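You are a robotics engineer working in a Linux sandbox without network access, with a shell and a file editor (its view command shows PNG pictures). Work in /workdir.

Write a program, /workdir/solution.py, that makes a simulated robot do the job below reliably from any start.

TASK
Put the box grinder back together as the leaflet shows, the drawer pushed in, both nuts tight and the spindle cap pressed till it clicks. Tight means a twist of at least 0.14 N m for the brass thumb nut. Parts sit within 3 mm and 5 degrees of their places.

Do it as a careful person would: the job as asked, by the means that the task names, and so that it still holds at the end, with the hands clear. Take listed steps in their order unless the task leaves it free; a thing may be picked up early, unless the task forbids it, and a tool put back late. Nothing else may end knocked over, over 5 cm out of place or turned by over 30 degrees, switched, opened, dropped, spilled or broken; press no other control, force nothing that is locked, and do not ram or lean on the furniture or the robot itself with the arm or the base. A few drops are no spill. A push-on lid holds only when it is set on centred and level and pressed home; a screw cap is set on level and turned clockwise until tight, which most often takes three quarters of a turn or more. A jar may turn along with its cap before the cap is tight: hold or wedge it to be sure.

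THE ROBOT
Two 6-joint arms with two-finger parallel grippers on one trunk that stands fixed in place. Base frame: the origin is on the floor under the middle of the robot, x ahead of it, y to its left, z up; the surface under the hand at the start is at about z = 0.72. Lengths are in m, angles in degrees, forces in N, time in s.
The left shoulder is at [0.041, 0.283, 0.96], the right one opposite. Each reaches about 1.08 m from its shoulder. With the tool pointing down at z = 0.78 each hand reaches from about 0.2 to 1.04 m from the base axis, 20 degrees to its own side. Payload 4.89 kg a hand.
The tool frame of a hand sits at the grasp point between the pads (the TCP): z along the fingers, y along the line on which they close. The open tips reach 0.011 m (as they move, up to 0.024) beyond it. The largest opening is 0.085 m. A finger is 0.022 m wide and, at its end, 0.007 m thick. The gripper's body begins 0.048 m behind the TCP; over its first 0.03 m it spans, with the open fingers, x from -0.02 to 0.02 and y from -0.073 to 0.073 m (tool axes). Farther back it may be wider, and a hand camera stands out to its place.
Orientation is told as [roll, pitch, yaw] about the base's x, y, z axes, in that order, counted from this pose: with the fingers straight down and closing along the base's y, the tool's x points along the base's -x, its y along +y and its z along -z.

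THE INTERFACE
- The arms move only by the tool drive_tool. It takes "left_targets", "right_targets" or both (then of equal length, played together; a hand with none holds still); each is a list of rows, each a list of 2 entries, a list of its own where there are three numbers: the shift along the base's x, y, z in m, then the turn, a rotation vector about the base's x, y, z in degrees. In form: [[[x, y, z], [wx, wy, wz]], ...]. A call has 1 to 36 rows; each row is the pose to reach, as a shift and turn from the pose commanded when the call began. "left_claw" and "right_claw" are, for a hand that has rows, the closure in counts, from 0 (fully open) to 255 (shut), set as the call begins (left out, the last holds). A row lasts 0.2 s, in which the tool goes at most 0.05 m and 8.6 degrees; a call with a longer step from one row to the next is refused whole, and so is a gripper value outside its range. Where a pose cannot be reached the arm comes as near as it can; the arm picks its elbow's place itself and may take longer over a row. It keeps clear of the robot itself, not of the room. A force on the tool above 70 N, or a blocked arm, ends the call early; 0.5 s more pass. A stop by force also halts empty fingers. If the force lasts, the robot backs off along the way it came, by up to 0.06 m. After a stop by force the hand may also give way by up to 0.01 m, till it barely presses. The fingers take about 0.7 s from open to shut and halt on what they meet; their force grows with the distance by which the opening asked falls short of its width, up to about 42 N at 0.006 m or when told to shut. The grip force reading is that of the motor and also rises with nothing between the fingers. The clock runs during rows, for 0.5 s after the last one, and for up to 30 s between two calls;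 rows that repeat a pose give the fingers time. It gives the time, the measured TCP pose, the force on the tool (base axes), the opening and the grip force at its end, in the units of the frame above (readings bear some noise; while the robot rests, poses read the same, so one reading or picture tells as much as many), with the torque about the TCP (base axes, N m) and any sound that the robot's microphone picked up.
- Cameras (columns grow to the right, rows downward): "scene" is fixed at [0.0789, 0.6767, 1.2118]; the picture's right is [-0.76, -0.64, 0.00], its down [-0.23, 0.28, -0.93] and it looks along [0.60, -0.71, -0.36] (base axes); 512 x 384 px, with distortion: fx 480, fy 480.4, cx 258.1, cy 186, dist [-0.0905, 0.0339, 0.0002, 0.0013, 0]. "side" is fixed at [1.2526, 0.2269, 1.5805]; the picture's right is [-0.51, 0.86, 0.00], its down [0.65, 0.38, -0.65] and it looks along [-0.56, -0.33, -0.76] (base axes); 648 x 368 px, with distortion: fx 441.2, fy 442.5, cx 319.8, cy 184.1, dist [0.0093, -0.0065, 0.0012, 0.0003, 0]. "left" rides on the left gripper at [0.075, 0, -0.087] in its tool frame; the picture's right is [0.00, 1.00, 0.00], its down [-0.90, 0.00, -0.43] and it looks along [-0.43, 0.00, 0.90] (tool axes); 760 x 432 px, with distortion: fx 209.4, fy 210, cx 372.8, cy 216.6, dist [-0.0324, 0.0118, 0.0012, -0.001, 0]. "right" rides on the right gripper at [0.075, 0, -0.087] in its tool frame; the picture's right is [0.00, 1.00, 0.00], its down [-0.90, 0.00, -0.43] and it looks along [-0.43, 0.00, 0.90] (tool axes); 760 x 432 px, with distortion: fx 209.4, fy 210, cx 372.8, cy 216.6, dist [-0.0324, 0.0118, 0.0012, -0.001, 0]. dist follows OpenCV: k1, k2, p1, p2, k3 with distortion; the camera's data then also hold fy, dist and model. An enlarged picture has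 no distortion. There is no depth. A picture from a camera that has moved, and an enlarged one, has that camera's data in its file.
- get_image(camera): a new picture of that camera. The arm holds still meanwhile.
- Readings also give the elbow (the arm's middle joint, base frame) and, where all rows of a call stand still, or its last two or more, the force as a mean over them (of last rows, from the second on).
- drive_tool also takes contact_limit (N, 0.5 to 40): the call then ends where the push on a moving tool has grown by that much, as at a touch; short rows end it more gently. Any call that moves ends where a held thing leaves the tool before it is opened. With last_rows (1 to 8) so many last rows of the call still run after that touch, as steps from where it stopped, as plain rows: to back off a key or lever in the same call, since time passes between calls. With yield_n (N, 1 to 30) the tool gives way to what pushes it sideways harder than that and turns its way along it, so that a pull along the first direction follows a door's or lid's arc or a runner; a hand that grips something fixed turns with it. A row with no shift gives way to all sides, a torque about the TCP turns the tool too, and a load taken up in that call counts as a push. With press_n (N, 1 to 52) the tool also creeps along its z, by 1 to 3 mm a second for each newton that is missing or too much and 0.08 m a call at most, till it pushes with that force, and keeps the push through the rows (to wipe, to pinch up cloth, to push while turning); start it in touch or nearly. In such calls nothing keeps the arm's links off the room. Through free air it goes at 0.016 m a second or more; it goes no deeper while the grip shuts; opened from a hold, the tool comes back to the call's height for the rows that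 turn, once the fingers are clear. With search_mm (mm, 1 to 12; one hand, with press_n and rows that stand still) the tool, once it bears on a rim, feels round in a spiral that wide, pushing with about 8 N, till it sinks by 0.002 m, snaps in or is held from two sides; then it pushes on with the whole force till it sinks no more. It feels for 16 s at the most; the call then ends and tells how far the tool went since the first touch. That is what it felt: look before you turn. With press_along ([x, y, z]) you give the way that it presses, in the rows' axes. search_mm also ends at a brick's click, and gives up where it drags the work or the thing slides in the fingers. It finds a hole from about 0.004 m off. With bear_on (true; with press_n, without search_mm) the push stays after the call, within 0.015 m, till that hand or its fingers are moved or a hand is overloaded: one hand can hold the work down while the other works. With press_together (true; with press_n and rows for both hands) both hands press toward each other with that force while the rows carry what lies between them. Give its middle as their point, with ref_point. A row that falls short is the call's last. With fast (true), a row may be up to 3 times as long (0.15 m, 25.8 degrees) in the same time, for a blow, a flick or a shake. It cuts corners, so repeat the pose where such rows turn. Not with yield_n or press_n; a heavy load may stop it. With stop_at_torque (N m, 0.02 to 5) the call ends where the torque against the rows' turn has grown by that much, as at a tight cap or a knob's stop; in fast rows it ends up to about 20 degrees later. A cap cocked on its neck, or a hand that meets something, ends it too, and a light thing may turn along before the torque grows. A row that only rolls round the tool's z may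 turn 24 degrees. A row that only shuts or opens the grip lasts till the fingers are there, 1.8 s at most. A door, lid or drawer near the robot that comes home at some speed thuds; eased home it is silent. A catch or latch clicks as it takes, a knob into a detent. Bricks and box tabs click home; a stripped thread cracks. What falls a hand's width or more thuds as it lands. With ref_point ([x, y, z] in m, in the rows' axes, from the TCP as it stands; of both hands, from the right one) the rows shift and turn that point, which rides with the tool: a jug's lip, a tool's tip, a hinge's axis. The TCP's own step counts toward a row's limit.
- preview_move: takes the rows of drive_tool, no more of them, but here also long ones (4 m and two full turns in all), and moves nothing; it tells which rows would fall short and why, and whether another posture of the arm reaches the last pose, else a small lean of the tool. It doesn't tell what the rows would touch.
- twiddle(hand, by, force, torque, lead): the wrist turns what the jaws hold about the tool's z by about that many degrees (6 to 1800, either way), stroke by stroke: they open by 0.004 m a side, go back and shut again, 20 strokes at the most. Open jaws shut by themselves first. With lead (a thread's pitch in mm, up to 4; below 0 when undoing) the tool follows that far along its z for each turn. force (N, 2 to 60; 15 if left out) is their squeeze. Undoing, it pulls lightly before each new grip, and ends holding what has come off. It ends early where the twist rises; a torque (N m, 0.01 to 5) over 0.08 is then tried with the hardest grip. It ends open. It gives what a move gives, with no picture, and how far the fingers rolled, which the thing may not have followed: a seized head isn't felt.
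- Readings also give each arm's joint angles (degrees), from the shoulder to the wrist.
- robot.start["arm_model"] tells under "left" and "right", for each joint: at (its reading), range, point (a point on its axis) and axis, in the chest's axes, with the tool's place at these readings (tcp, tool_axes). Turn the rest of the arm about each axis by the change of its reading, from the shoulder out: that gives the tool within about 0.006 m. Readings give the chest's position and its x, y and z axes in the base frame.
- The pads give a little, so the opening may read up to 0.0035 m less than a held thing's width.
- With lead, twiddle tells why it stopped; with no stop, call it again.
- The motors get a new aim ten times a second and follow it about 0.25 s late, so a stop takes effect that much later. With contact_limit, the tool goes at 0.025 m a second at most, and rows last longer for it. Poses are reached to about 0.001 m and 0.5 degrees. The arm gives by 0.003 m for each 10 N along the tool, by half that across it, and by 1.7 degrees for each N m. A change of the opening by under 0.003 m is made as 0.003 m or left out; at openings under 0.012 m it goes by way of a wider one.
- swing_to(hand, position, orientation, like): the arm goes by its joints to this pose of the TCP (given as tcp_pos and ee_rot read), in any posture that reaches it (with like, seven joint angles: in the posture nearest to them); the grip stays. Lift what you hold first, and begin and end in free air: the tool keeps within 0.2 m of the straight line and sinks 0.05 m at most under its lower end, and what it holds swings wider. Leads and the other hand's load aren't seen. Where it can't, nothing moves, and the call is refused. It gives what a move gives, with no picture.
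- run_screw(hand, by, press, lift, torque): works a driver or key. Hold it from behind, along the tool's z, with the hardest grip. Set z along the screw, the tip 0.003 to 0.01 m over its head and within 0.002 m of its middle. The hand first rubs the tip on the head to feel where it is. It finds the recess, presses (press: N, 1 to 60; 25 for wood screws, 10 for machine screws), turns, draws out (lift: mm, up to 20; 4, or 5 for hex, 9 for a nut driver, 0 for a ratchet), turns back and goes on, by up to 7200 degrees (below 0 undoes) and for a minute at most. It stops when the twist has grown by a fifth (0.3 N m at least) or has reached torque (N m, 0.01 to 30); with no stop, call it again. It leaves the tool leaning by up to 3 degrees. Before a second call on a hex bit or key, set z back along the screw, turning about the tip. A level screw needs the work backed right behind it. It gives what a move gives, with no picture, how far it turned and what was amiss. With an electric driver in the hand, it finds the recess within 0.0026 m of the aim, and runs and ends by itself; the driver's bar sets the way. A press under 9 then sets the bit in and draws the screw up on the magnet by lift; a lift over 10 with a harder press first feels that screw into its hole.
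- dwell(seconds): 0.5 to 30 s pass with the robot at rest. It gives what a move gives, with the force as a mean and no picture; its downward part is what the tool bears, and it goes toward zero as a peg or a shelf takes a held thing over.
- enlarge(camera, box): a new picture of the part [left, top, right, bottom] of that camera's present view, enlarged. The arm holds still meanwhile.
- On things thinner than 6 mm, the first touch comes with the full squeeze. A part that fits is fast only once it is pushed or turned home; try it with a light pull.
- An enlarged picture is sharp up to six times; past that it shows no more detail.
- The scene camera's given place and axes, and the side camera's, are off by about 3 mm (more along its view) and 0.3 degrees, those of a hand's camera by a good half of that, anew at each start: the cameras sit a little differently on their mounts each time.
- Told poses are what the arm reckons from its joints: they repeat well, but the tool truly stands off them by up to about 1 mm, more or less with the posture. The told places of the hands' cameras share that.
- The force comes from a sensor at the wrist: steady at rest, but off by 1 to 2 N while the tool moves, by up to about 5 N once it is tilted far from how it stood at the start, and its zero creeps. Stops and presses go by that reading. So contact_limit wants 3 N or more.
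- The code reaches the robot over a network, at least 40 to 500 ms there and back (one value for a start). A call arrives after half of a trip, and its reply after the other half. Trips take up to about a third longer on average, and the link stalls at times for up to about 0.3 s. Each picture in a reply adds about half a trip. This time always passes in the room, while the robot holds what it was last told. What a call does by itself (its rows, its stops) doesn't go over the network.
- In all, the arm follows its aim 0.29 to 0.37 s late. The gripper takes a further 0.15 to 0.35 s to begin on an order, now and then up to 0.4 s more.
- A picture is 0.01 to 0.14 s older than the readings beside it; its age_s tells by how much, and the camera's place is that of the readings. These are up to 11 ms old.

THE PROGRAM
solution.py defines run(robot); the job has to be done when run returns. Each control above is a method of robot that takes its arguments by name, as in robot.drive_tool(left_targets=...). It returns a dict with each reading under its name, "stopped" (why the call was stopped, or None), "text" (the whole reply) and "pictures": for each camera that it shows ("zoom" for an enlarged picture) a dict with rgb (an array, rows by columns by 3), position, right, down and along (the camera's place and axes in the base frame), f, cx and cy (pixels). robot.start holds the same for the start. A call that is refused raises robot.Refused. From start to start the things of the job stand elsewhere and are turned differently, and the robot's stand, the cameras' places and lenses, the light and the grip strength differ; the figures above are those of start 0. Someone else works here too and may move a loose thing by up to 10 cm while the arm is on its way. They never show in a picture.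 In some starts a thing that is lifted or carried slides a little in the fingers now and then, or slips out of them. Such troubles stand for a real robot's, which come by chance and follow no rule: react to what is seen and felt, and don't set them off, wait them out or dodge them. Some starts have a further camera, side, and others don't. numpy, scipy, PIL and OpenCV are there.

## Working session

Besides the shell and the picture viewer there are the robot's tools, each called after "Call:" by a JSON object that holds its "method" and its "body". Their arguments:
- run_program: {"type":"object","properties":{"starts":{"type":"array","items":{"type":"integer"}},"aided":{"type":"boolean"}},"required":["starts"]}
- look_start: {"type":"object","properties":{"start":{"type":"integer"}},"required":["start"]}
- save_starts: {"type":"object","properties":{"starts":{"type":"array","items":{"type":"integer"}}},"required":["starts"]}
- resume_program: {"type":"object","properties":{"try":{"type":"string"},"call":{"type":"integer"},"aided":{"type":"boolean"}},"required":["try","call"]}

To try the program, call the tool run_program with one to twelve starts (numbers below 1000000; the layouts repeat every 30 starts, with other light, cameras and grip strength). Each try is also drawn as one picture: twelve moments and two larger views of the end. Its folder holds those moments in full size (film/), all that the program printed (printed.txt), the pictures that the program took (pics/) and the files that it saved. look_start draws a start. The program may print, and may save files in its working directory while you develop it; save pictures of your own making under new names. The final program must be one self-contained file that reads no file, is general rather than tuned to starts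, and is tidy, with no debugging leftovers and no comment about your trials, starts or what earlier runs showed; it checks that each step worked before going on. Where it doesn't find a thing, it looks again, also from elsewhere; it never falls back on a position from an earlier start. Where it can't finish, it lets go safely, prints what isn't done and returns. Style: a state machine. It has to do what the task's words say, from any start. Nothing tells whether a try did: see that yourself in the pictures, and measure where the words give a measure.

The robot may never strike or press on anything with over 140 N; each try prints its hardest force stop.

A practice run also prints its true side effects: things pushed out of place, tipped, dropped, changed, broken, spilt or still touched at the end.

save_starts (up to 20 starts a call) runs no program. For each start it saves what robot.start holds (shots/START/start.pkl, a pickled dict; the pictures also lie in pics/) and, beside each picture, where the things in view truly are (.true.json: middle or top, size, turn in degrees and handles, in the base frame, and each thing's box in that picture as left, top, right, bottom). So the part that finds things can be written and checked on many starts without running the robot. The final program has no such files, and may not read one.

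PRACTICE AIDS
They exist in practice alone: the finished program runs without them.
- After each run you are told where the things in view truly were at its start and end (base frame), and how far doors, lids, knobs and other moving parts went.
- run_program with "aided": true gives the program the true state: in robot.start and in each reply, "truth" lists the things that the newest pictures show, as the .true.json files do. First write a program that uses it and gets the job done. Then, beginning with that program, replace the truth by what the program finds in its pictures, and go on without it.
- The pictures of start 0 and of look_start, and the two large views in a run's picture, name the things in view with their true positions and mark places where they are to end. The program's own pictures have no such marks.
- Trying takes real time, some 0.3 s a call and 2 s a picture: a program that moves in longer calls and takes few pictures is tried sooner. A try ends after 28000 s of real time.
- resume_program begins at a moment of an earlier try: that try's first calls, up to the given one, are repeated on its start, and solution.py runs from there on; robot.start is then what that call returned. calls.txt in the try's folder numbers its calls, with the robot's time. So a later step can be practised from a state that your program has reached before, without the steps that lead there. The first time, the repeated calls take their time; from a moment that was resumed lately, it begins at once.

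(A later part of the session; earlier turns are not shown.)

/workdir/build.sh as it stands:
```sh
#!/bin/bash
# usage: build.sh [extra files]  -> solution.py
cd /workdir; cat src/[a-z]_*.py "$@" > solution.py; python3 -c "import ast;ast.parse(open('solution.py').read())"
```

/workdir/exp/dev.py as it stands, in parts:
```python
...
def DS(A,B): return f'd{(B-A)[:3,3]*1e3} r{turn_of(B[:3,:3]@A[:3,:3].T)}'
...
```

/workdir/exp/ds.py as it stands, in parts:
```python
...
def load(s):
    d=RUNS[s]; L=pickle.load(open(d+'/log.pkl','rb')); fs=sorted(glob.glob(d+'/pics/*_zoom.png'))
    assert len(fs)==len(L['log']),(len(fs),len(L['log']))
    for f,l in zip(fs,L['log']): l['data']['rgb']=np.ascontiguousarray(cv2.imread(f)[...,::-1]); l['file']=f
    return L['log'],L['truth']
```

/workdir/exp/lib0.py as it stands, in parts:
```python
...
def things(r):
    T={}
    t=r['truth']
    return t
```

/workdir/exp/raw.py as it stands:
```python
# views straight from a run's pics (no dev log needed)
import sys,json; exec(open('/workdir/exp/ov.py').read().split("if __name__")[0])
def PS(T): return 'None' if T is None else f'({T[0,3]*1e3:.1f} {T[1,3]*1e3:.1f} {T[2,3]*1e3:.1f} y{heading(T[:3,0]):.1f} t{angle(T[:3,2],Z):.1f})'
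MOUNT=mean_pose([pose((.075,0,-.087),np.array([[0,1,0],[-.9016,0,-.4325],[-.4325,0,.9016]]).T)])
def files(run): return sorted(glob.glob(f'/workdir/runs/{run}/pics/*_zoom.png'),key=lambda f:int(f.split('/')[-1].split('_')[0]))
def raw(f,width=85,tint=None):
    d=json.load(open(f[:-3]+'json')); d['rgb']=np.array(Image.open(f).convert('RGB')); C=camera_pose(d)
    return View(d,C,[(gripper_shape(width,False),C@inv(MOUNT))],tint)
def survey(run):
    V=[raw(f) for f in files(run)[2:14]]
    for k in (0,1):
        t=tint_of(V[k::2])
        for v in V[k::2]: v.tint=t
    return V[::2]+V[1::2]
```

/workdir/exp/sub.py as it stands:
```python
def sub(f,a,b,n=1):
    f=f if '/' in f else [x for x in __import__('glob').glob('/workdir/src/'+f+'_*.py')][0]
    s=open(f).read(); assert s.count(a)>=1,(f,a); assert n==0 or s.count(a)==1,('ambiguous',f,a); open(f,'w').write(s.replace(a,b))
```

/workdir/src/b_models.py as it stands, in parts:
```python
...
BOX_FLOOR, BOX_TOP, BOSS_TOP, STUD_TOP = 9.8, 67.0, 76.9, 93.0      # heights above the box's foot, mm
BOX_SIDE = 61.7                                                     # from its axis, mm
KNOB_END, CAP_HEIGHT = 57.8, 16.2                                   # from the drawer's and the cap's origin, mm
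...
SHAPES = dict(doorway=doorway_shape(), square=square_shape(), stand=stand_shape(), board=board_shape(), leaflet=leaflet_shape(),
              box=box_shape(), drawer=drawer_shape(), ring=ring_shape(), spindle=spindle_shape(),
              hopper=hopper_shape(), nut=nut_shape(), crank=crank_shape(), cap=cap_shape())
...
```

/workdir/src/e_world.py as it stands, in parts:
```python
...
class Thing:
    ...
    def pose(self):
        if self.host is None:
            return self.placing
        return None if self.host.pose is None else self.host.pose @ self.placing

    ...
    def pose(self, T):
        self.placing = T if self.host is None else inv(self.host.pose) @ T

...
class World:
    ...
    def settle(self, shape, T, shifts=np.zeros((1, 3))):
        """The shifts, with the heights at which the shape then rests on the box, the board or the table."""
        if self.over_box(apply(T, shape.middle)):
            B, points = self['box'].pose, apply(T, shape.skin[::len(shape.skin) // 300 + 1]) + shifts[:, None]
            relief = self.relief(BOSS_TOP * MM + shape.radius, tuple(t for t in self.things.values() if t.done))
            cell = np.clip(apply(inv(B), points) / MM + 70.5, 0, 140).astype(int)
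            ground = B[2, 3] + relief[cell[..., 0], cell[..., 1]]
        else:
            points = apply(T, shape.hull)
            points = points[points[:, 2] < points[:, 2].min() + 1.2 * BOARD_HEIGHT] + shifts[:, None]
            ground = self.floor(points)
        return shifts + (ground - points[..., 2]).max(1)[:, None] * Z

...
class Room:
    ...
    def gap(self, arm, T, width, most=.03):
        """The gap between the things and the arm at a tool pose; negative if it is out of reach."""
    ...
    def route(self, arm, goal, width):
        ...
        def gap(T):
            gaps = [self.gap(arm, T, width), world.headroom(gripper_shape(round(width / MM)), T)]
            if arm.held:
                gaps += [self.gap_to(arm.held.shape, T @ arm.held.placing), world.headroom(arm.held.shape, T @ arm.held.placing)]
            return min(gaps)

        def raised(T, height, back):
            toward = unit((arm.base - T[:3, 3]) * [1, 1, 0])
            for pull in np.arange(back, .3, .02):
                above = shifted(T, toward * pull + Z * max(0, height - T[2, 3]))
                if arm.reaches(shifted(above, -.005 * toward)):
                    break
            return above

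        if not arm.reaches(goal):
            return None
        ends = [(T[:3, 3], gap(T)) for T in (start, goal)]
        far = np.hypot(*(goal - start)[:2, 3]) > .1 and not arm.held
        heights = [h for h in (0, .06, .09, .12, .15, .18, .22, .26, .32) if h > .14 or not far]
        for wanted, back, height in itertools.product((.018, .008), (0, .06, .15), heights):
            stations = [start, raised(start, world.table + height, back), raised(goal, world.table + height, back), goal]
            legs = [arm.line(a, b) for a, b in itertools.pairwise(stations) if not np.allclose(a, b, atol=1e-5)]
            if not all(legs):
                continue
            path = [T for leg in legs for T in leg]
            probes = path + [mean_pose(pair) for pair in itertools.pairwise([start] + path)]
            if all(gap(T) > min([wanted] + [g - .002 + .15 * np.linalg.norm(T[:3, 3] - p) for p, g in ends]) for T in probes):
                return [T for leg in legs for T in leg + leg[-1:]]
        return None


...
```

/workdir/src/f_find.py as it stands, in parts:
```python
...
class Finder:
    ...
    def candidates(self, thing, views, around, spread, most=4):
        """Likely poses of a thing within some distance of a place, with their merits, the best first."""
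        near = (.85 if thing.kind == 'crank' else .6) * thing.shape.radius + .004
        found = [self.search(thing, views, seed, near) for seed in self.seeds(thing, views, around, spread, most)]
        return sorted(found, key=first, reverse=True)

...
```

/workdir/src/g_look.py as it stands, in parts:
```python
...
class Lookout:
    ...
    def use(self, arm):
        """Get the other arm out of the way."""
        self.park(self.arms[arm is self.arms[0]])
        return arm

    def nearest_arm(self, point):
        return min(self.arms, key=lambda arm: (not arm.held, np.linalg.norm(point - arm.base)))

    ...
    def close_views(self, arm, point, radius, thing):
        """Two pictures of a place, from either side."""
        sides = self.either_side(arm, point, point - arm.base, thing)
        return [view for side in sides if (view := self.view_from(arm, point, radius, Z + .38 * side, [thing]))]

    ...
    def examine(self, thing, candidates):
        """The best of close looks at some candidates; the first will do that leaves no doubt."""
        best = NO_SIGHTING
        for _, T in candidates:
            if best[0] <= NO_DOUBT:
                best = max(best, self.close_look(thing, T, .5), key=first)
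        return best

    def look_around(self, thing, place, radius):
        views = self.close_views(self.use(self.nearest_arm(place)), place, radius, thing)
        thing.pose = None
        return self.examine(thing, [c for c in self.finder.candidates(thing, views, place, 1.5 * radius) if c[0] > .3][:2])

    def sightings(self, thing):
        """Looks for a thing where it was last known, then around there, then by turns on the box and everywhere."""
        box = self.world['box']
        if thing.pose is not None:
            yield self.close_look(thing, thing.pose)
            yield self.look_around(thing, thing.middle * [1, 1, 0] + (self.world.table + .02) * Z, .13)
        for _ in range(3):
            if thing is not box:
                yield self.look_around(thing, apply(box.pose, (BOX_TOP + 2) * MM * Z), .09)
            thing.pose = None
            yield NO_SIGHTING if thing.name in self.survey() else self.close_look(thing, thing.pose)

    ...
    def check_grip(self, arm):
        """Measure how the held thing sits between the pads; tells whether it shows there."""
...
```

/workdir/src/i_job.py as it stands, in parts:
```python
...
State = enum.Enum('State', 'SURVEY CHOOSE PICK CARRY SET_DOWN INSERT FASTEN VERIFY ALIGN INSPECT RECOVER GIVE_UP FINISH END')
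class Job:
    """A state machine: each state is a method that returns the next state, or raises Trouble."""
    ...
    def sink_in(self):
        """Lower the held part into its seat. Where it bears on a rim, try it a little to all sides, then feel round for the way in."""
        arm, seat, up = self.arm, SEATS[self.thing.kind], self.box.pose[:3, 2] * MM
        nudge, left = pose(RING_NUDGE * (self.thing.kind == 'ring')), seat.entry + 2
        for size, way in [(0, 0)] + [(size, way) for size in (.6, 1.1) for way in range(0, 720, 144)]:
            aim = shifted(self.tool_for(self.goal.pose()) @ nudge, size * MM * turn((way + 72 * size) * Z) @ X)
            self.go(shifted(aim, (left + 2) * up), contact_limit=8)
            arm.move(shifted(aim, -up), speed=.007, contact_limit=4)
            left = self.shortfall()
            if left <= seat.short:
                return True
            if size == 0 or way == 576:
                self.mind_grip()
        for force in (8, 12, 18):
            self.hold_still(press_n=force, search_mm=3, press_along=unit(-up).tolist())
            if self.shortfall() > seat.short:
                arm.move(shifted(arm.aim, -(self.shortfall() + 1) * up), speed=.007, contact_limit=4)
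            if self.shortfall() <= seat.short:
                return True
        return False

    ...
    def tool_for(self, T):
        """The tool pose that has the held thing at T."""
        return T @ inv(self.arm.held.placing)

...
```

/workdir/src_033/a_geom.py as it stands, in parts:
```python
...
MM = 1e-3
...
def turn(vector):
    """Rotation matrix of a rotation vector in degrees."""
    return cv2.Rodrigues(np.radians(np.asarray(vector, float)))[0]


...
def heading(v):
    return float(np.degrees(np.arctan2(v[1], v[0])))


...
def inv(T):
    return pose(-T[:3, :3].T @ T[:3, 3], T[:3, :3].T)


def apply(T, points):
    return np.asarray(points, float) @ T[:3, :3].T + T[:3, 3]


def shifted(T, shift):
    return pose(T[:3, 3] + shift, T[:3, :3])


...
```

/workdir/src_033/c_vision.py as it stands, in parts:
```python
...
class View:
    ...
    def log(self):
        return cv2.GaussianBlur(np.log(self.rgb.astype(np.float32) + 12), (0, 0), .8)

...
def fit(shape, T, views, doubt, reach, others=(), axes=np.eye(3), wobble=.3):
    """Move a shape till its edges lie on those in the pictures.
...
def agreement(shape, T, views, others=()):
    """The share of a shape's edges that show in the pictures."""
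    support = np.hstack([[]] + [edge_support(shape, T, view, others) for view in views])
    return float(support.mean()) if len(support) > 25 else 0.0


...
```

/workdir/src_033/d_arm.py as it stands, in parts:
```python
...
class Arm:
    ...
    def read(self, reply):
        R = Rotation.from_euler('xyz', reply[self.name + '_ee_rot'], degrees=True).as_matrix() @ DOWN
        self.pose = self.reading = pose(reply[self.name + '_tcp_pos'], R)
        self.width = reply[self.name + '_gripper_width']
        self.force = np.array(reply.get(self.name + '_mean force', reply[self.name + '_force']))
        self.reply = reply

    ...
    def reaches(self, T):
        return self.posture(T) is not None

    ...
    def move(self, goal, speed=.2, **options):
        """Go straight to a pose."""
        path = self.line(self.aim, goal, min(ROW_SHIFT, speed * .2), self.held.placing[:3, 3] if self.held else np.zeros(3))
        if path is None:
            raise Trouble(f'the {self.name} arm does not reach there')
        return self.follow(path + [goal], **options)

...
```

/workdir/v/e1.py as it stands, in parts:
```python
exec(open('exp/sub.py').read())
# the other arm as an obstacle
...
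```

View /workdir/v/m.png

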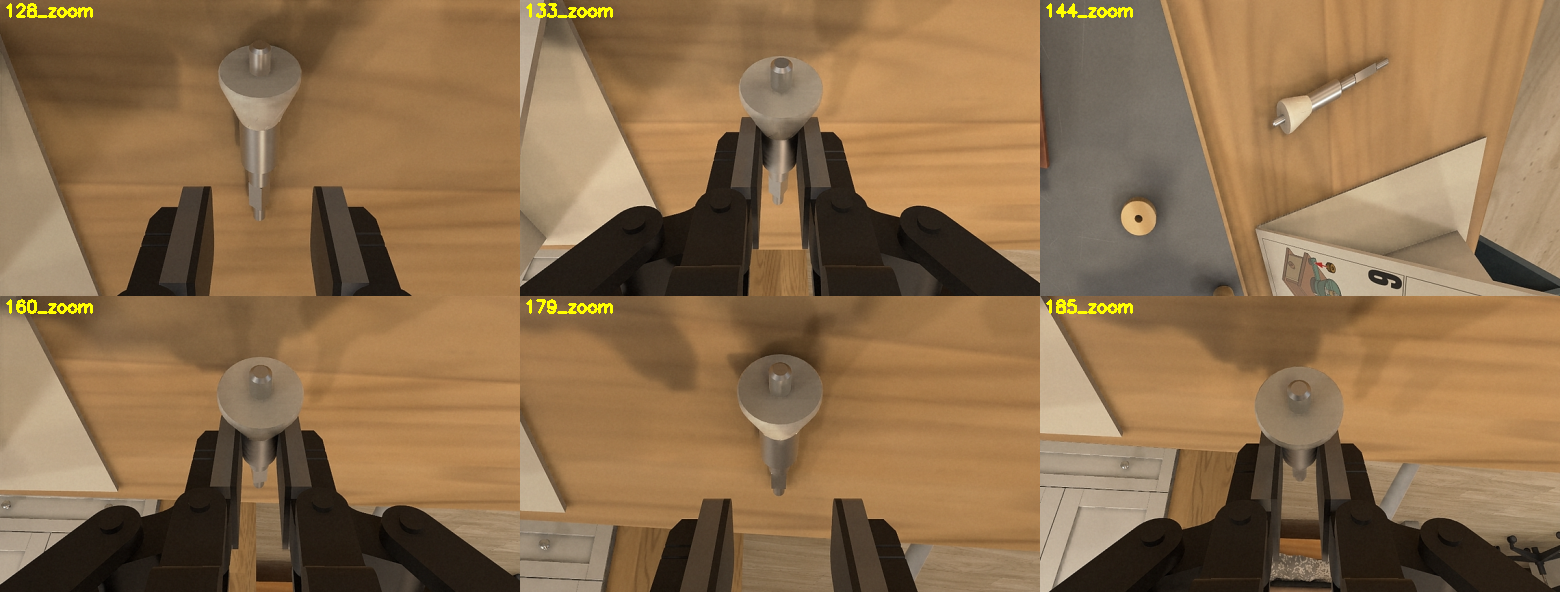

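```bash
cd /workdir && cat > v/res.py <<'E'
RESUME=('034_start126',110)
def _carry(self):
    arm=self.arm; self.lookout.check_grip(arm); start=arm.aim
    try:
        print('down',arm.move(shifted(start,-.036*Z),speed=.01,contact_limit=6),arm.force,arm.width)
        arm.move(shifted(start,-.02*Z)); p=arm.held.placing.copy(); self.lookout.check_grip(arm); print(DS(p,arm.held.placing),arm.width,arm.reply['right_grasp_force'])
    except Trouble as e: print(e)
    return State.END
Job.carry=_carry
E
./build.sh exp/dev.py exp/t_job.py v/res.py; awk '/DROP first nut/{f=1} f' runs/034_start130/log.txt | head -24 | cut -c1-170; grep -B8 -A8 "did not close" runs/034_start136/log.txt | cut -c1-170; grep -B32 -A12 "crank does not go in" runs/034_start136/log.txt | cut -c1-200
```

```text
[577s c263 v103] DROP first nut (47.6 -21.4 137.8 y-15.2 t0.2)
[579s c264 v103]       TRUE brass thumb nut [842. -26. 804.] 160.0 0
[579s c264 v103] !!  Trouble dropped
[579s c264 v103] ## recover first nut
[580s c265 v103] ## choose first nut
[590s c269 v105]   search first nut 1.21 (841.3 -26.6 797.2 y0.0 t0.9)
[590s c269 v105] ## pick first nut
[590s c269 v105]   pick right 0 c0.0 lean 0 tilt 0 (841.5 -26.6 797.2 y-1.4 t0.0)
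[602s c271 v106]   refit first nut True 0.88 d[-0.1   0.21  0.03] r[-0.  0.  0.]
[610s c275 v106] ## carry first nut
[610s c276 v107]   grip first nut [0.89, 0.9] d[-0.1   0.01  0.18] r[ 0.31  0.2  -0.  ] w21.8
[610s c276 v107]   place seat (-48.0 -48.0 81.5 y-15.0 t0.0) c0.0
[610s c276 v107] !!  Trouble the right arm finds no free way
[610s c276 v107] ## recover first nut
[610s c276 v107] ## carry first nut
[610s c277 v108]   grip first nut [0.89, 0.9] d[-0.08 -0.04  0.1 ] r[ 0.21 -0.04 -0.  ] w21.8
[610s c277 v108]   place seat (-48.0 -48.0 81.5 y-15.0 t0.0) c0.0
[610s c277 v108] !!  Trouble the right arm finds no free way
[610s c277 v108] ## recover first nut
[610s c277 v108] ## carry first nut
[610s c278 v109]   grip first nut [0.89, 0.91] d[-0.07 -0.03  0.07] r[ 0.14 -0.06 -0.  ] w21.8
[610s c278 v109]   place seat (-48.0 -48.0 81.5 y-15.0 t0.0) c0.0
[610s c278 v109] !!  Trouble the right arm finds no free way
[610s c278 v109] ## recover first nut
[465s c235 v83]   refit first nut True 0.88 (48.0 47.7 81.3 y45.1 t0.3)
[465s c235 v83] placed first nut True (48.0 47.7 81.3 y45.1 t0.3)
[465s c235 v83] ## choose first nut
[476s c240 v85]   search second nut 1.07 (639.6 -176.2 729.2 y-0.0 t0.0)
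[476s c240 v85] ## pick second nut
[476s c240 v85]   pick right 0 c0.0 lean 0 tilt 0 (639.6 -176.2 729.1 y11.9 t0.0)
[480s c242 v86]   refit second nut True 0.94 d[-0.26  0.15  0.02] r[ 0.   -0.03 -0.  ]
[481s c243 v86]       TRUE brass thumb nut [ 720. -155.  736.] 89.0 0
[485s c245 v86] !!  Trouble the fingers did not close on the second nut
[485s c245 v86] ## recover second nut
[491s c248 v86] ## choose second nut
[497s c252 v88]   search second nut -1.00 (639.3 -176.1 729.0 y0.0 t0.0)
[502s c256 v90]   search second nut 1.18 (719.8 -155.3 728.4 y0.0 t0.6)
[502s c256 v90]   cand second nut [np.float64(1.18)] (719.8 -155.3 728.4 y0.0 t0.6)
[508s c260 v92]   search second nut 1.04 (719.9 -155.3 729.1 y-0.0 t0.2)
[508s c260 v92] ## pick second nut
[508s c260 v92]   pick right 0 c0.0 lean 0 tilt 0 (719.9 -155.3 729.0 y15.4 t0.0)
[897s c460 v158] short crank d[ 0.14 -0.2  14.02] r[ 0.    0.16 -0.19] [ 0.1 -0.6 -0.4]
[900s c462 v158]     drive_tool {'contact_limit': 4} | stopped in row 5 (right hand): touch
[900s c462 v158] short crank d[-0.16  0.2  14.22] r[0.   0.16 0.31] [-0.4 -1.1 -0.6]
[903s c464 v158]     drive_tool {'contact_limit': 4} | stopped in row 5 (right hand): touch
[903s c464 v158] short crank d[-0.54 -0.16 14.32] r[ 0.09  0.1  -0.19] [ 0.  -0.1 -0.4]
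[903s c465 v159]   grip crank [0.95, 0.8, 0.95] d[ 0.03 -0.01  0.02] r[ 0.03  0.04 -0.05] w18.0
[908s c467 v159]     drive_tool {'contact_limit': 4} | stopped in row 4 (right hand): touch
[908s c467 v159] short crank d[ 0.23  0.37 14.19] r[-0.05  0.16 -0.15] [-0.6 -0.3 -0.7]
[910s c469 v159]     drive_tool {'contact_limit': 4} | stopped in row 5 (right hand): touch
[910s c469 v159] short crank d[ 0.07 -0.03 14.  ] r[-0.05 -0.56  0.35] [-0.1 -0.8 -0.1]
[913s c471 v159]     drive_tool {'contact_limit': 4} | stopped in row 5 (right hand): touch
[913s c471 v159] short crank d[ 0.16  0.01 14.09] r[ 0.03  0.1  -0.15] [-0.3 -0.7  0. ]
[916s c473 v159]     drive_tool {'contact_limit': 4} | stopped in row 5 (right hand): touch
[916s c473 v159] short crank d[-0.4   0.68 14.39] r[-0.02  0.02 -0.15] [-0.2 -0.6 -0.6]
[919s c475 v159]     drive_tool {'contact_limit': 4} | stopped in row 5 (right hand): touch
[919s c475 v159] short crank d[-0.24 -0.39 14.19] r[0.03 0.1  0.35] [-0.5 -0.5 -0.4]
[919s c476 v160]   grip crank [0.95, 0.8, 0.95] d[ 0.    0.   -0.01] r[-0.01 -0.02 -0.02] w18.0
[928s c477 v160]     drive_tool {'press_n': 8, 'search_mm': 3} | the right tool went since the first touch: [-0.0005, -0.0019, 0.0007] / stopped in row 2 (right hand): it sank and bears again, or is h
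[928s c477 v160] short crank d[-0.21 -1.49 14.81] r[ 0.91 -0.6  -0.12] [-0.85 -0.77  6.43]
[928s c477 v160] short crank d[-0.21 -1.49 14.81] r[ 0.91 -0.6  -0.12] [-0.85 -0.77  6.43]
[930s c478 v160]     drive_tool {'contact_limit': 4} | stopped in row 4 (right hand): touch
[930s c478 v160] short crank d[-0.21 -0.99 14.71] r[ 0.91 -0.6  -0.12] [ 0.  -0.6  0.3]
[937s c479 v160]     drive_tool {'press_n': 12, 'search_mm': 3} | the right tool went since the first touch: [-0.0006, -0.0016, 0.0004] / stopped in row 2 (right hand): it sank and bears again, or is 
[937s c479 v160] short crank d[-0.3  -1.36 14.32] r[ 2.03 -1.25 -0.52] [-0.87  0.43  6.34]
[937s c479 v160] short crank d[-0.3  -1.36 14.32] r[ 2.03 -1.25 -0.52] [-0.87  0.43  6.34]
[938s c480 v160]     drive_tool {'contact_limit': 4} | stopped in row 4 (right hand): touch
[938s c480 v160] short crank d[-0.13 -1.3  14.32] r[ 1.95 -1.19 -0.52] [-1.1  0.5 -0.1]
[945s c481 v160]     drive_tool {'press_n': 18, 'search_mm': 3} | the right tool went since the first touch: [0.0005, 0.0016, -0.0006] / stopped in row 2 (right hand): it sank and bears again, or is h
[945s c481 v160] short crank d[ 0.32 -0.01 14.01] r[ 1.31 -0.89 -1.02] [-1.69  1.15  6.66]
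[945s c481 v160] short crank d[ 0.32 -0.01 14.01] r[ 1.31 -0.89 -1.02] [-1.69  1.15  6.66]
[946s c482 v160]     drive_tool {'contact_limit': 4} | stopped in row 3 (right hand): touch
[946s c482 v160] short crank d[ 0.32 -0.   14.01] r[ 1.31 -0.88 -0.92] [-0.7 -0.5 -0.1]
[946s c482 v160] !!  Trouble the crank does not go in
[946s c482 v160] ## recover crank
[949s c483 v160] ## carry crank
[949s c484 v161]   grip crank [0.95, 0.95, 0.95] d[-0.06  0.02 -0.08] r[-0.07 -0.14 -0.03] w18.0
[949s c484 v161]   place seat (-0.2 0.0 121.5 y-54.2 t0.0) c0.6
[954s c486 v162]   refit box True 0.88 d[-0.25  0.14 -0.05] r[0.   0.07 0.27]
[957s c487 v162] ## insert crank
[957s c488 v163]   refit box True 0.95 d[ 0.29  0.05 -0.02] r[ 0.01 -0.01 -0.08]
[957s c489 v164]   grip crank [0.95, 0.95, 0.95] d[-0.01  0.03  0.02] r[-0.07 -0.02 -0.01] w18.0
[964s c491 v164]     drive_tool {'contact_limit': 4} | stopped in row 13 (right hand): touch
[964s c491 v164] short crank d[-0.22  0.35 14.33] r[-0.11  0.07 -0.08] [-0.2 -0.9 -0.3]
[964s c492 v165]   grip crank [0.96, 0.69, 0.96] d[-0.02 -0.08 -0.03] r[ 0.01 -0.04  0.05] w18.0
[969s c494 v165]     drive_tool {'contact_limit': 4} | stopped in row 6 (right hand): touch
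```

Call:
{"method": "resume_program", "body": {"try": "034_start126", "call": 110, "aided": true}}

```text
start 126: the program ran to its end; ended at 215 s after 7 calls; force stops 0; side effects: grinder spindle is still touched; picture: runs/035_start126/film.png
truly, at the start (base frame, m): grinder box middle [0.764, -0.046, 0.775], turned -29.0 degrees; grounds drawer middle [0.604, -0.271, 0.75], turned -123.0 degrees; burr ring middle [0.613, 0.069, 0.737], turned -63.0 degrees; burr spindle middle [0.984, -0.171, 0.728], turned 102.0 degrees; grinder hopper middle [0.825, 0.175, 0.751], turned 0.0 degrees; grinder crank middle [0.88, -0.341, 0.744], turned 73.0 degrees; brass thumb nut middle [0.72, -0.315, 0.736], turned -90.0 degrees; brass thumb nut middle [0.755, -0.297, 0.736], turned -95.0 degrees; spindle cap middle [0.809, -0.417, 0.728], turned -27.0 degrees; grey work board middle [0.765, -0.07, 0.73], turned -90.0 degrees; blue shorts middle [0.876, 0.384, 0.752], its own corners (two of the hem, then the upper outer ends) [[0.863, 0.337, 0.721], [0.989, 0.349, 0.721], [0.994, 0.458, 0.726], [0.863, 0.483, 0.723]], the middle of its top edge [0.953, 0.408, 0.721], 18% lying open
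truly, at the end (base frame, m): grinder box middle [0.764, -0.046, 0.775], turned -29.0 degrees; grounds drawer middle [0.753, -0.065, 0.761], turned -29.0 degrees; burr ring middle [0.764, -0.046, 0.807], turned -29.0 degrees; burr spindle middle [0.982, -0.171, 0.74], turned 100.0 degrees; grinder hopper middle [0.825, 0.175, 0.751], turned 0.0 degrees; grinder crank middle [0.88, -0.341, 0.744], turned 73.0 degrees; brass thumb nut middle [0.72, -0.315, 0.736], turned -90.0 degrees; brass thumb nut middle [0.755, -0.297, 0.736], turned -95.0 degrees; spindle cap middle [0.809, -0.417, 0.728], turned -27.0 degrees; grey work board middle [0.765, -0.07, 0.73], turned -90.0 degrees; leaflet middle [1.043, -0.456, 0.853], turned -88.0 degrees
truly, parts that move: sandwich press switch turns from -7 (shut) to 7 (open) degrees: -7 at the start, -7 to -7 on the way, -7 at the end; kitchen scale tare button slides from 0 (shut) to 2 (open) mm: -0 at the start, -0 to -0 on the way, -0 at the end
down stopped in row 20 (right hand): the force on the tool changed by as much as was asked; the commanded pose now lies on the row's line, as far along as the tool got [ 1.6 -0.2  1. ] 0.0129
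d[-0.73  0.41 -0.9 ] r[0.27 0.55 0.95] 0.0129 26.5
```

```bash
cd /workdir && awk '/## choose second nut/{n++} /pick crank/{f=1} f' runs/034_start136/log.txt | grep -v "touch$" | cut -c1-150 | awk 'NR<42 || NR>68' | head -75; grep -B6 -m1 "## pick crank" runs/034_start136/log.txt | cut -c1-150
```

```text
[804s c410 v140] ## pick crank
[804s c410 v140]   pick right 1 c0.0 lean 0 tilt 0 (833.5 -93.1 728.6 y-89.8 t0.0)
[810s c412 v141]   refit crank True 0.96 d[ 0.12  0.02 -0.28] r[-0.14 -0.11  0.05]
[817s c416 v141] ## carry crank
[817s c417 v142]   grip crank [0.93, 0.93, 0.93] d[-0.11  0.01 -0.08] r[-0.06  0.02  0.19] w18.0
[817s c417 v142]   place seat (0.2 0.3 121.5 y-65.8 t0.0) c0.7
[821s c418 v142]     drive_tool {} | stopped in row 7 (right hand): the held thing left the tool
[821s c418 v142] !!  Trouble the crank has slipped out of the fingers
[821s c418 v142] ## recover crank
[822s c419 v142] ## choose crank
[830s c423 v144]   refit box True 0.93 d[-0.23  0.35 -0.09] r[ 0.05 -0.07 -0.1 ]
[833s c426 v146]   refit box True 0.9 d[ 0.45 -0.61 -0.27] r[-0.09  0.18 -0.02]
[833s c426 v146]   refit spindle True 0.71 (0.5 0.4 58.1 y125.8 t0.6)
[846s c431 v148]   search crank -1.00 (588.3 -18.7 729.1 y0.0 t0.0)
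[851s c435 v150]   search crank 1.11 (720.3 -18.3 728.3 y-100.8 t0.3)
[851s c435 v150]   search crank 1.11 (720.3 -18.3 728.3 y-100.8 t0.3)
[851s c435 v150]   cand crank [np.float64(1.11), np.float64(1.11)] (720.3 -18.3 728.3 y-100.8 t0.3)
[860s c439 v152]   search crank 1.21 (720.4 -18.2 728.4 y-100.8 t0.1)
[860s c439 v152] ## pick crank
[860s c439 v152]   pick right 1 c0.0 lean 0 tilt 0 (720.4 -18.2 728.4 y-100.8 t0.0)
[865s c441 v153]   refit crank True 0.96 d[ 0.05 -0.16 -0.03] r[-0.1  -0.02  0.04]
[873s c445 v153] ## carry crank
[873s c446 v154]   grip crank [0.92, 0.92, 0.92] d[-0.13 -0.18  0.01] r[-0.37  0.12  0.41] w18.0
[873s c446 v154]   place seat (-0.2 0.0 121.5 y-54.2 t0.0) c0.6
[877s c448 v155]   refit box True 0.85 d[-1.1   0.76 -0.  ] r[0.03 0.02 0.09]
[880s c449 v155] ## insert crank
[880s c450 v156]   refit box True 0.94 d[ 0.08 -0.02 -0.04] r[ 0.01 -0.01  0.02]
[880s c451 v157]   grip crank [0.93, 0.93, 0.93] d[ 0.03  0.08 -0.06] r[-0.14  0.05 -0.05] w18.0
[887s c453 v157] short crank d[ 0.31 -0.1  14.22] r[-0.04  0.18 -0.2 ] [-0.6  0.   0.3]
[887s c454 v158]   grip crank [0.94, 0.94, 0.94] d[ 0.03 -0.02  0.  ] r[-0.01  0.05 -0.01] w18.0
[892s c456 v158] short crank d[ 0.28  0.23 14.22] r[ 0.28 -0.15  0.31] [-0.8 -0.7  0.5]
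[895s c458 v158] short crank d[-0.39  0.33 14.22] r[-0.36 -0.2  -0.19] [-0.4 -0.6  0.3]
[897s c460 v158] short crank d[ 0.14 -0.2  14.02] r[ 0.    0.16 -0.19] [ 0.1 -0.6 -0.4]
[900s c462 v158] short crank d[-0.16  0.2  14.22] r[0.   0.16 0.31] [-0.4 -1.1 -0.6]
[903s c464 v158] short crank d[-0.54 -0.16 14.32] r[ 0.09  0.1  -0.19] [ 0.  -0.1 -0.4]
[903s c465 v159]   grip crank [0.95, 0.8, 0.95] d[ 0.03 -0.01  0.02] r[ 0.03  0.04 -0.05] w18.0
[908s c467 v159] short crank d[ 0.23  0.37 14.19] r[-0.05  0.16 -0.15] [-0.6 -0.3 -0.7]
[910s c469 v159] short crank d[ 0.07 -0.03 14.  ] r[-0.05 -0.56  0.35] [-0.1 -0.8 -0.1]
[913s c471 v159] short crank d[ 0.16  0.01 14.09] r[ 0.03  0.1  -0.15] [-0.3 -0.7  0. ]
[916s c473 v159] short crank d[-0.4   0.68 14.39] r[-0.02  0.02 -0.15] [-0.2 -0.6 -0.6]
[919s c475 v159] short crank d[-0.24 -0.39 14.19] r[0.03 0.1  0.35] [-0.5 -0.5 -0.4]
[978s c500 v165] short crank d[-0.34  0.32 14.16] r[-0.09  0.03 -0.13] [ 0.  -1.3 -0.3]
[980s c502 v165] short crank d[ 0.09 -0.44 14.06] r[-0.   -0.02 -0.13] [-0.6  0.2 -0.4]
[980s c503 v166]   grip crank [0.95, 0.7, 0.95] d[0.08 0.02 0.11] r[ 0.07  0.14 -0.06] w18.0
[985s c505 v166] short crank d[-0.2   0.77 14.45] r[-0.24  0.05 -0.07] [-0.5 -1.1 -0.6]
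[988s c507 v166] short crank d[-0.55 -0.49 13.95] r[ 0.04 -0.25  0.33] [-0.2 -0.1  0.1]
[991s c509 v166] short crank d[ 0.57 -0.43 14.25] r[ 0.4   0.11 -0.17] [-0.5 -1.1  0.1]
[994s c511 v166] short crank d[-0.37  0.56 14.35] r[-0.26  0.19 -0.17] [-0.5 -0.4 -0.2]
[997s c513 v166] short crank d[-0.27 -0.43 13.85] r[ 0.18 -0.22  0.33] [-0.5 -0.5 -0.3]
[997s c514 v167]   grip crank [0.96, 0.96, 0.96] d[-0.01  0.   -0.02] r[ 0.05 -0.04 -0.03] w18.0
[1008s c515 v167]     drive_tool {'press_n': 8, 'search_mm': 3} | the right tool went since the first touch: [-0.0007, -0.0007, -0.0142] / stopped in 
[1008s c515 v167] short crank d[-0.38 -0.75 -0.22] r[ 0.77 -0.68 -0.54] [-0.96 -1.03  6.02]
[1008s c515 v167] short crank d[-0.38 -0.75 -0.22] r[ 0.77 -0.68 -0.54] [-0.96 -1.03  6.02]
[1011s c517 v167] ## verify crank
[1011s c518 v168]   refit box True 0.89 d[-0.32 -0.08 -0.01] r[-0.06  0.19  0.12]
[1011s c519 v169]   refit crank True 0.94 (0.3 -1.1 121.9 y-54.8 t1.3)
[1011s c519 v169] placed crank True (0.3 -1.1 121.9 y-54.8 t1.3)
[1011s c519 v169] placed crank True (0.3 -1.1 121.9 y-54.8 t1.3)
[1011s c519 v169] ## choose crank
[1017s c523 v171]   search cap 1.00 (773.9 -169.1 728.9 y-0.0 t0.2)
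[1017s c523 v171] ## pick cap
[1017s c523 v171]   pick right 0 c0.0 lean 0 tilt 0 (773.9 -169.1 728.9 y4.0 t0.0)
[1019s c525 v172]   refit cap True 0.95 d[-0.17  0.1  -0.  ] r[-0.   -0.01 -0.  ]
[1026s c529 v172] ## carry cap
[1026s c530 v173]   grip cap [0.83, 0.84] d[-0.28 -0.01  0.04] r[-0.01 -0.03 -0.  ] w17.5
[1026s c530 v173]   place seat (0.4 -1.4 137.0 y95.2 t0.0) c0.0
[1030s c532 v174]   refit box True 0.91 d[0.2  0.44 0.04] r[ 0.01 -0.08  0.02]
[1032s c533 v174] ## insert cap
[1032s c534 v175]   refit box True 0.88 d[ 0.14 -0.1   0.05] r[ 0.    0.01 -0.08]
[1032s c535 v176]   grip cap [0.81, 0.81] d[0.01 0.03 0.  ] r[-0.1   0.06 -0.  ] w17.5
[1037s c537 v176] short cap d[0.46 0.69 1.05] r[ 0.04 -0.16 -0.17] [-0.4  0.1  3.5]
[1040s c539 v176] ## fasten cap
[1048s c542 v176]     drive_tool {'press_n': 40} | heard: snap
[1053s c545 v176] ## verify cap
[1060s c549 v178]   refit box True 0.84 d[ 0.36 -0.89  0.06] r[-0.03 -0.04 -0.12]
[786s c399 v134] placed second nut True (-48.4 -48.2 81.2 y59.8 t0.3)
[786s c399 v134] ## choose second nut
[789s c402 v136]   refit box True 0.9 d[ 0.16  0.04 -0.14] r[ 0.01  0.03 -0.11]
[791s c405 v138]   refit box True 0.85 d[-0.03  0.14  0.08] r[ 0.03 -0.02  0.2 ]
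[791s c405 v138]   refit spindle True 0.81 (0.3 0.3 58.0 y114.2 t0.1)
[804s c410 v140]   search crank 1.14 (833.5 -93.1 728.6 y-89.8 t0.1)
[804s c410 v140] ## pick crank
```

```bash
cd /workdir && cat > v/tries.py <<'E'
import re,glob,sys,collections
N=collections.defaultdict(list)
for r in sys.argv[1:]:
  for d in sorted(glob.glob(f'runs/{r}_start*')):
    t=open(d+'/log.txt').read()
    for m in re.finditer(r'## insert ([\w ]+)\n(.*?)(?=##)',t,re.S):
        n=len(re.findall(r"contact_limit': 4(\.5)?[,}].*touch",m[2])); N[m[1].split()[-1]].append(str(n)+('!' if 'does not go in' in m[2] else 's' if 'slid' in m[2] else '')+('S' if 'search_mm' in m[2] else ''))
for k,v in N.items(): print(k,' '.join(v))
E
python v/tries.py 030 031 034
```

```text
drawer 0 0 0 1 1 0s 0 0 0 0 0 0 0 0s 0 0 0 0 0 0 0 0 0 0 0 2 0 0s 0 0 0 0 0 0 0 0
ring 2 1 0 0 1 0 0s 0s 6 3 2 5 1 3 3 0 1 11S 7 0s 0 4 0 3 12S 3 7 1 0 2 0 0s 4 0s 0 11S 4
spindle 0 0 1 11S 0 0 0s 0 0 0 0 0 0 0 0 0 0 0 3 1 0 0 1 1 8 1 0 0 0 0 0 0
hopper 12S 2 0 4 0s 1 3 0 12S 0 6 0 0s 6 1 0 1 3 4 1 2 0 5 0 1 10 0s 1 0 0s 10 8 1 5 4
nut 1 3 1 1 1 1 0s 1 1 1 1 1 1 1 1 3 1 1 1 1 1 1 1 1 0s 1 1 1 1 1 1 1 1 1 1 1 1 1 1 1 1 1 1 1 1 1 1 1 1 1 1 1 3 1 1 1 1
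crank 0 0 2 12S 0 1 0 0 0 0 2 1 0 0 0 11S 1 0 0 0 0 0 0 14!S 11S 0 0
cap 5 11S 6 1 1 0 7 0 6 11 11S 1 11S 11S 1 4 1 1 11S 0 1 1 11S 0 7 7
```

```bash
cd /workdir && grep -ho "heard: [a-z ,]*" runs/0{30,31,34}*/log.txt | sort | uniq -c; python - <<'E'
exec(open('exp/sub.py').read())
sub('e','''            relief = self.relief(BOSS_TOP * MM + shape.radius, tuple(t for t in self.things.values() if t.done))
''','''            ceiling = round(apply(T, shape.middle)[2] - B[2, 3] + shape.radius, 2)
            relief = self.relief(ceiling, tuple(t for t in self.things.values() if t.done))
''')
sub('g','''            if thing is not box:
                yield self.look_around(thing, apply(box.pose, (BOX_TOP + 2) * MM * Z), .09)
''','''            if thing is not box:
                levels = (BOX_TOP, HOPPER_RIM) if self.world['hopper'].done else (BOX_TOP,)
                yield self.look_around(thing, [apply(box.pose, (level + 1) * MM * Z) for level in levels], .09)
''')
sub('g','''            yield self.look_around(thing, thing.middle * [1, 1, 0] + (self.world.table + .02) * Z, .13)
''','''            yield self.look_around(thing, [thing.middle * [1, 1, 0] + (self.world.table + .02) * Z], .13)
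''')
sub('g','''    def look_around(self, thing, place, radius):
        views = self.close_views(self.use(self.nearest_arm(place)), place, radius, thing)
        thing.pose = None
        return self.examine(thing, [c for c in self.finder.candidates(thing, views, place, 1.5 * radius) if c[0] > .3][:2])
''','''    def look_around(self, thing, places, radius):
        """Look for a thing around some places that lie one above the other."""
        views = self.close_views(self.use(self.nearest_arm(places[0])), places[0], radius, thing)
        thing.pose = None
        found = [c for place in places for c in self.finder.candidates(thing, views, place, 1.5 * radius) if c[0] > .3]
        return self.examine(thing, sorted(found, key=first, reverse=True)[:2])
''')
sub('b','''BOX_SIDE = 61.7  ''','''HOPPER_RIM = 114.7                                                  # likewise, with the hopper in its place
BOX_SIDE = 61.7  ''')
sub('b','''# from its axis, mm''','''# from the box's axis, mm''')
sub('e','''        if not arm.reaches(goal):
            return None
        ends = ''','''        def needed(T, wanted, shaft):
            """Less of a gap will do near a tight end of the way, or in a shaft straight above it."""
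            near = [(min(g, .0045), (T - E)[:2, 3]) if shaft else (g, (T - E)[:3, 3]) for E, g in ends]
            return min([wanted] + [g - .002 + .15 * np.linalg.norm(off) for g, off in near])

        if not arm.reaches(goal):
            return None
        ends = ''')
sub('e',"[(T[:3, 3], gap(T)) for T in (start, goal)]","[(T, gap(T)) for T in (start, goal)]")
sub('e',"for wanted, back, height in itertools.product((.018, .008), (0, .06, .15), heights):","for room, back, height in itertools.product(((.018, False), (.008, False), (.008, True)), (0, .06, .15), heights):")
sub('e',"gap(T) > min([wanted] + [g - .002 + .15 * np.linalg.norm(T[:3, 3] - p) for p, g in ends]) for T in probes","gap(T) > needed(T, *room) for T in probes")
sub('i','''        for size, way in [(0, 0)] + [(size, way) for size in (.6, 1.1) for way in range(0, 720, 144)]:
            aim = shifted(self.tool_for(self.goal.pose()) @ nudge, size * MM * turn((way + 72 * size) * Z) @ X)
''','''        shifts = [(size * MM * turn((way + 72 * size) * Z) @ X, 0) for size in (.6, 1.1) for way in range(0, 720, 144)]
        twists = [(0 * X, yaw) for yaw in (6, -6, 12, -12, 18, -18) if self.thing.kind == 'crank']
        for count, (shift, yaw) in enumerate([(0 * X, 0)] + shifts[:5] + twists + shifts[5:]):
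            aim = shifted(self.tool_for(self.goal.pose() @ pose(R=turn(yaw * Z))) @ nudge, shift)
''')
sub('i','''            if size == 0 or way == 576:
''','''            if count % 5 == 0:
''')
E
python exp/ov.py 034_start136 refit square 370
```

```text
     25 heard: snap
      1 heard: snap 
      6 heard: thud 
4
```

View /workdir/v/ov.png

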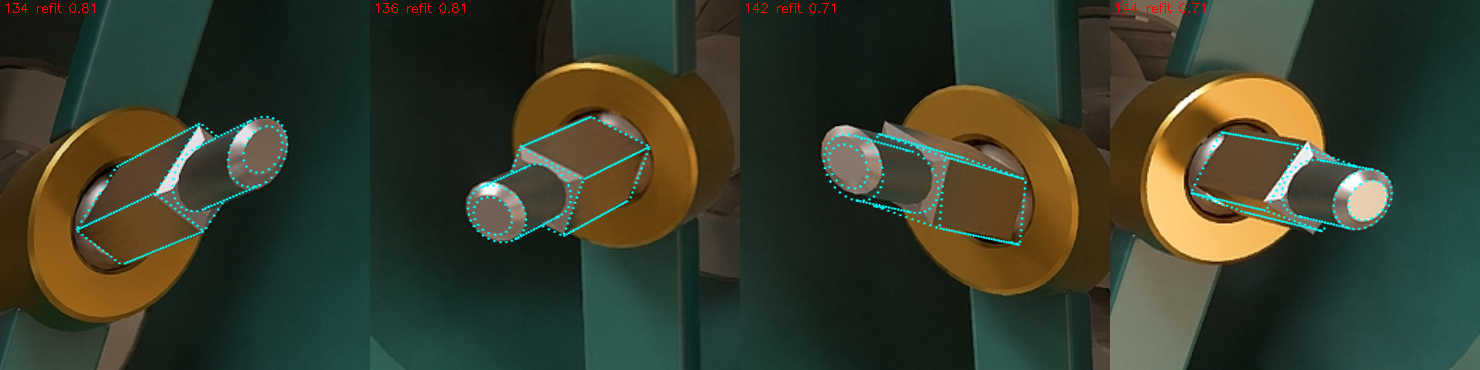

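```bash
cd /workdir && cat > v/sq.py <<'E'
exec(open('/workdir/exp/raw.py').read())
import copy
for s in (131,135,136,137,138):
    L,V=load(f'034_start{s}'); F=L['fits']
    for k,(tag,kind,T,ids,others) in enumerate(F):
        if kind!='square': continue
        Bs=[F[k-2][2],F[k-1][2]]; B=Bs[1]; sh=SHAPES['square']; oth=[(SHAPES[n],P) for n,P in others]; out=[]
        for mode,wob in ((0,.1),(0,.4),(1,.1),(1,.3)):
            vs=[copy.copy(V[i]) for i in ids]
            if mode:
                for v,Bi in zip(vs,Bs): v.camera=B@inv(Bi)@v.camera
            T0=B@pose(.058*Z)
            G=[T0@pose(1.3*MM*w,turn(y*Z)) for y in range(0,90,15) for w in (0*X,X,Y,-X,-Y)]
            a,P=max(((agreement(sh,P,vs,oth),P) for P in (fit(sh,g,vs,(1,1,.5,.3,.3,6),1.5,oth,wobble=wob) for g in G)),key=first)
            P=inv(B)@P; out.append(f'{a:.2f} {apply(P,.08*Z)*1e3} y{heading(P[:3,0])%90:.1f}')
        print(s,' | '.join(out))
E
python v/sq.py; grep -h "placed crank\|placed cap" runs/034_start13[15678]/log.txt | cut -c1-100 | uniq
```

```text
131 0.90 [ -0.81   0.36 138.2 ] y64.0 | 0.89 [ -0.87   0.33 138.21] y64.4 | 0.90 [ -0.72   0.4  138.35] y63.9 | 0.89 [ -0.76   0.38 138.3 ] y64.1
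135 0.92 [  0.3    0.09 138.21] y53.8 | 0.92 [  0.29   0.09 138.16] y53.9 | 0.92 [  0.29   0.14 138.23] y53.9 | 0.92 [  0.29   0.14 138.2 ] y53.9
136 0.81 [  0.22   0.34 137.97] y24.3 | 0.81 [  0.22   0.31 138.12] y24.3 | 0.85 [  0.17   0.32 138.07] y24.6 | 0.85 [  0.16   0.3  138.14] y24.5
136 0.72 [ -0.19   0.01 138.12] y35.9 | 0.71 [ -0.15  -0.07 138.02] y35.9 | 0.78 [ -0.13   0.21 138.01] y24.0 | 0.78 [ -0.02   0.15 138.1 ] y24.1
137 0.82 [ -0.46   0.3  138.13] y37.8 | 0.82 [ -0.41   0.29 138.17] y37.8 | 0.70 [ -0.15   0.47 138.57] y39.0 | 0.69 [ -0.12   0.51 138.44] y37.9
138 0.73 [  0.17  -0.13 138.24] y87.6 | 0.72 [  0.26  -0.23 138.22] y83.6 | 0.91 [  0.14   0.05 138.29] y82.0 | 0.90 [  0.07   0.05 138.24] y82.0
138 0.87 [  0.51   0.55 137.94] y81.4 | 0.80 [  0.25   0.55 138.15] y82.4 | 0.86 [  0.7    0.38 138.32] y81.2 | 0.82 [  0.82   0.3  138.12] y81.8
138 0.70 [  0.78   0.58 138.3 ] y82.7 | 0.70 [  0.7    0.57 138.24] y82.4 | 0.92 [  0.45   0.46 138.44] y81.8 | 0.91 [  0.41   0.46 138.34] y82.1
[737s c345 v107] placed crank True (-0.2 -0.6 122.0 y-25.5 t0.2)
[990s c478 v156] placed cap True (-0.7 0.3 137.3 y64.6 t0.2)
[1024s c446 v143] placed crank True (-0.3 -0.6 121.1 y54.1 t0.2)
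[1128s c503 v157] placed cap True (0.8 0.6 136.8 y23.8 t0.6)
[1011s c519 v169] placed crank True (0.3 -1.1 121.9 y-54.8 t1.3)
[1063s c552 v180] placed cap True (0.3 -1.0 137.1 y95.1 t0.8)
[858s c404 v128] placed crank True (-0.7 -0.2 121.0 y37.8 t0.3)
[939s c451 v141] placed cap True (0.5 0.7 136.2 y7.8 t0.6)
[772s c417 v145] placed crank True (-0.7 1.3 120.7 y-8.0 t0.2)
[842s c466 v158] placed cap True (1.3 0.7 137.1 y126.9 t0.9)
```

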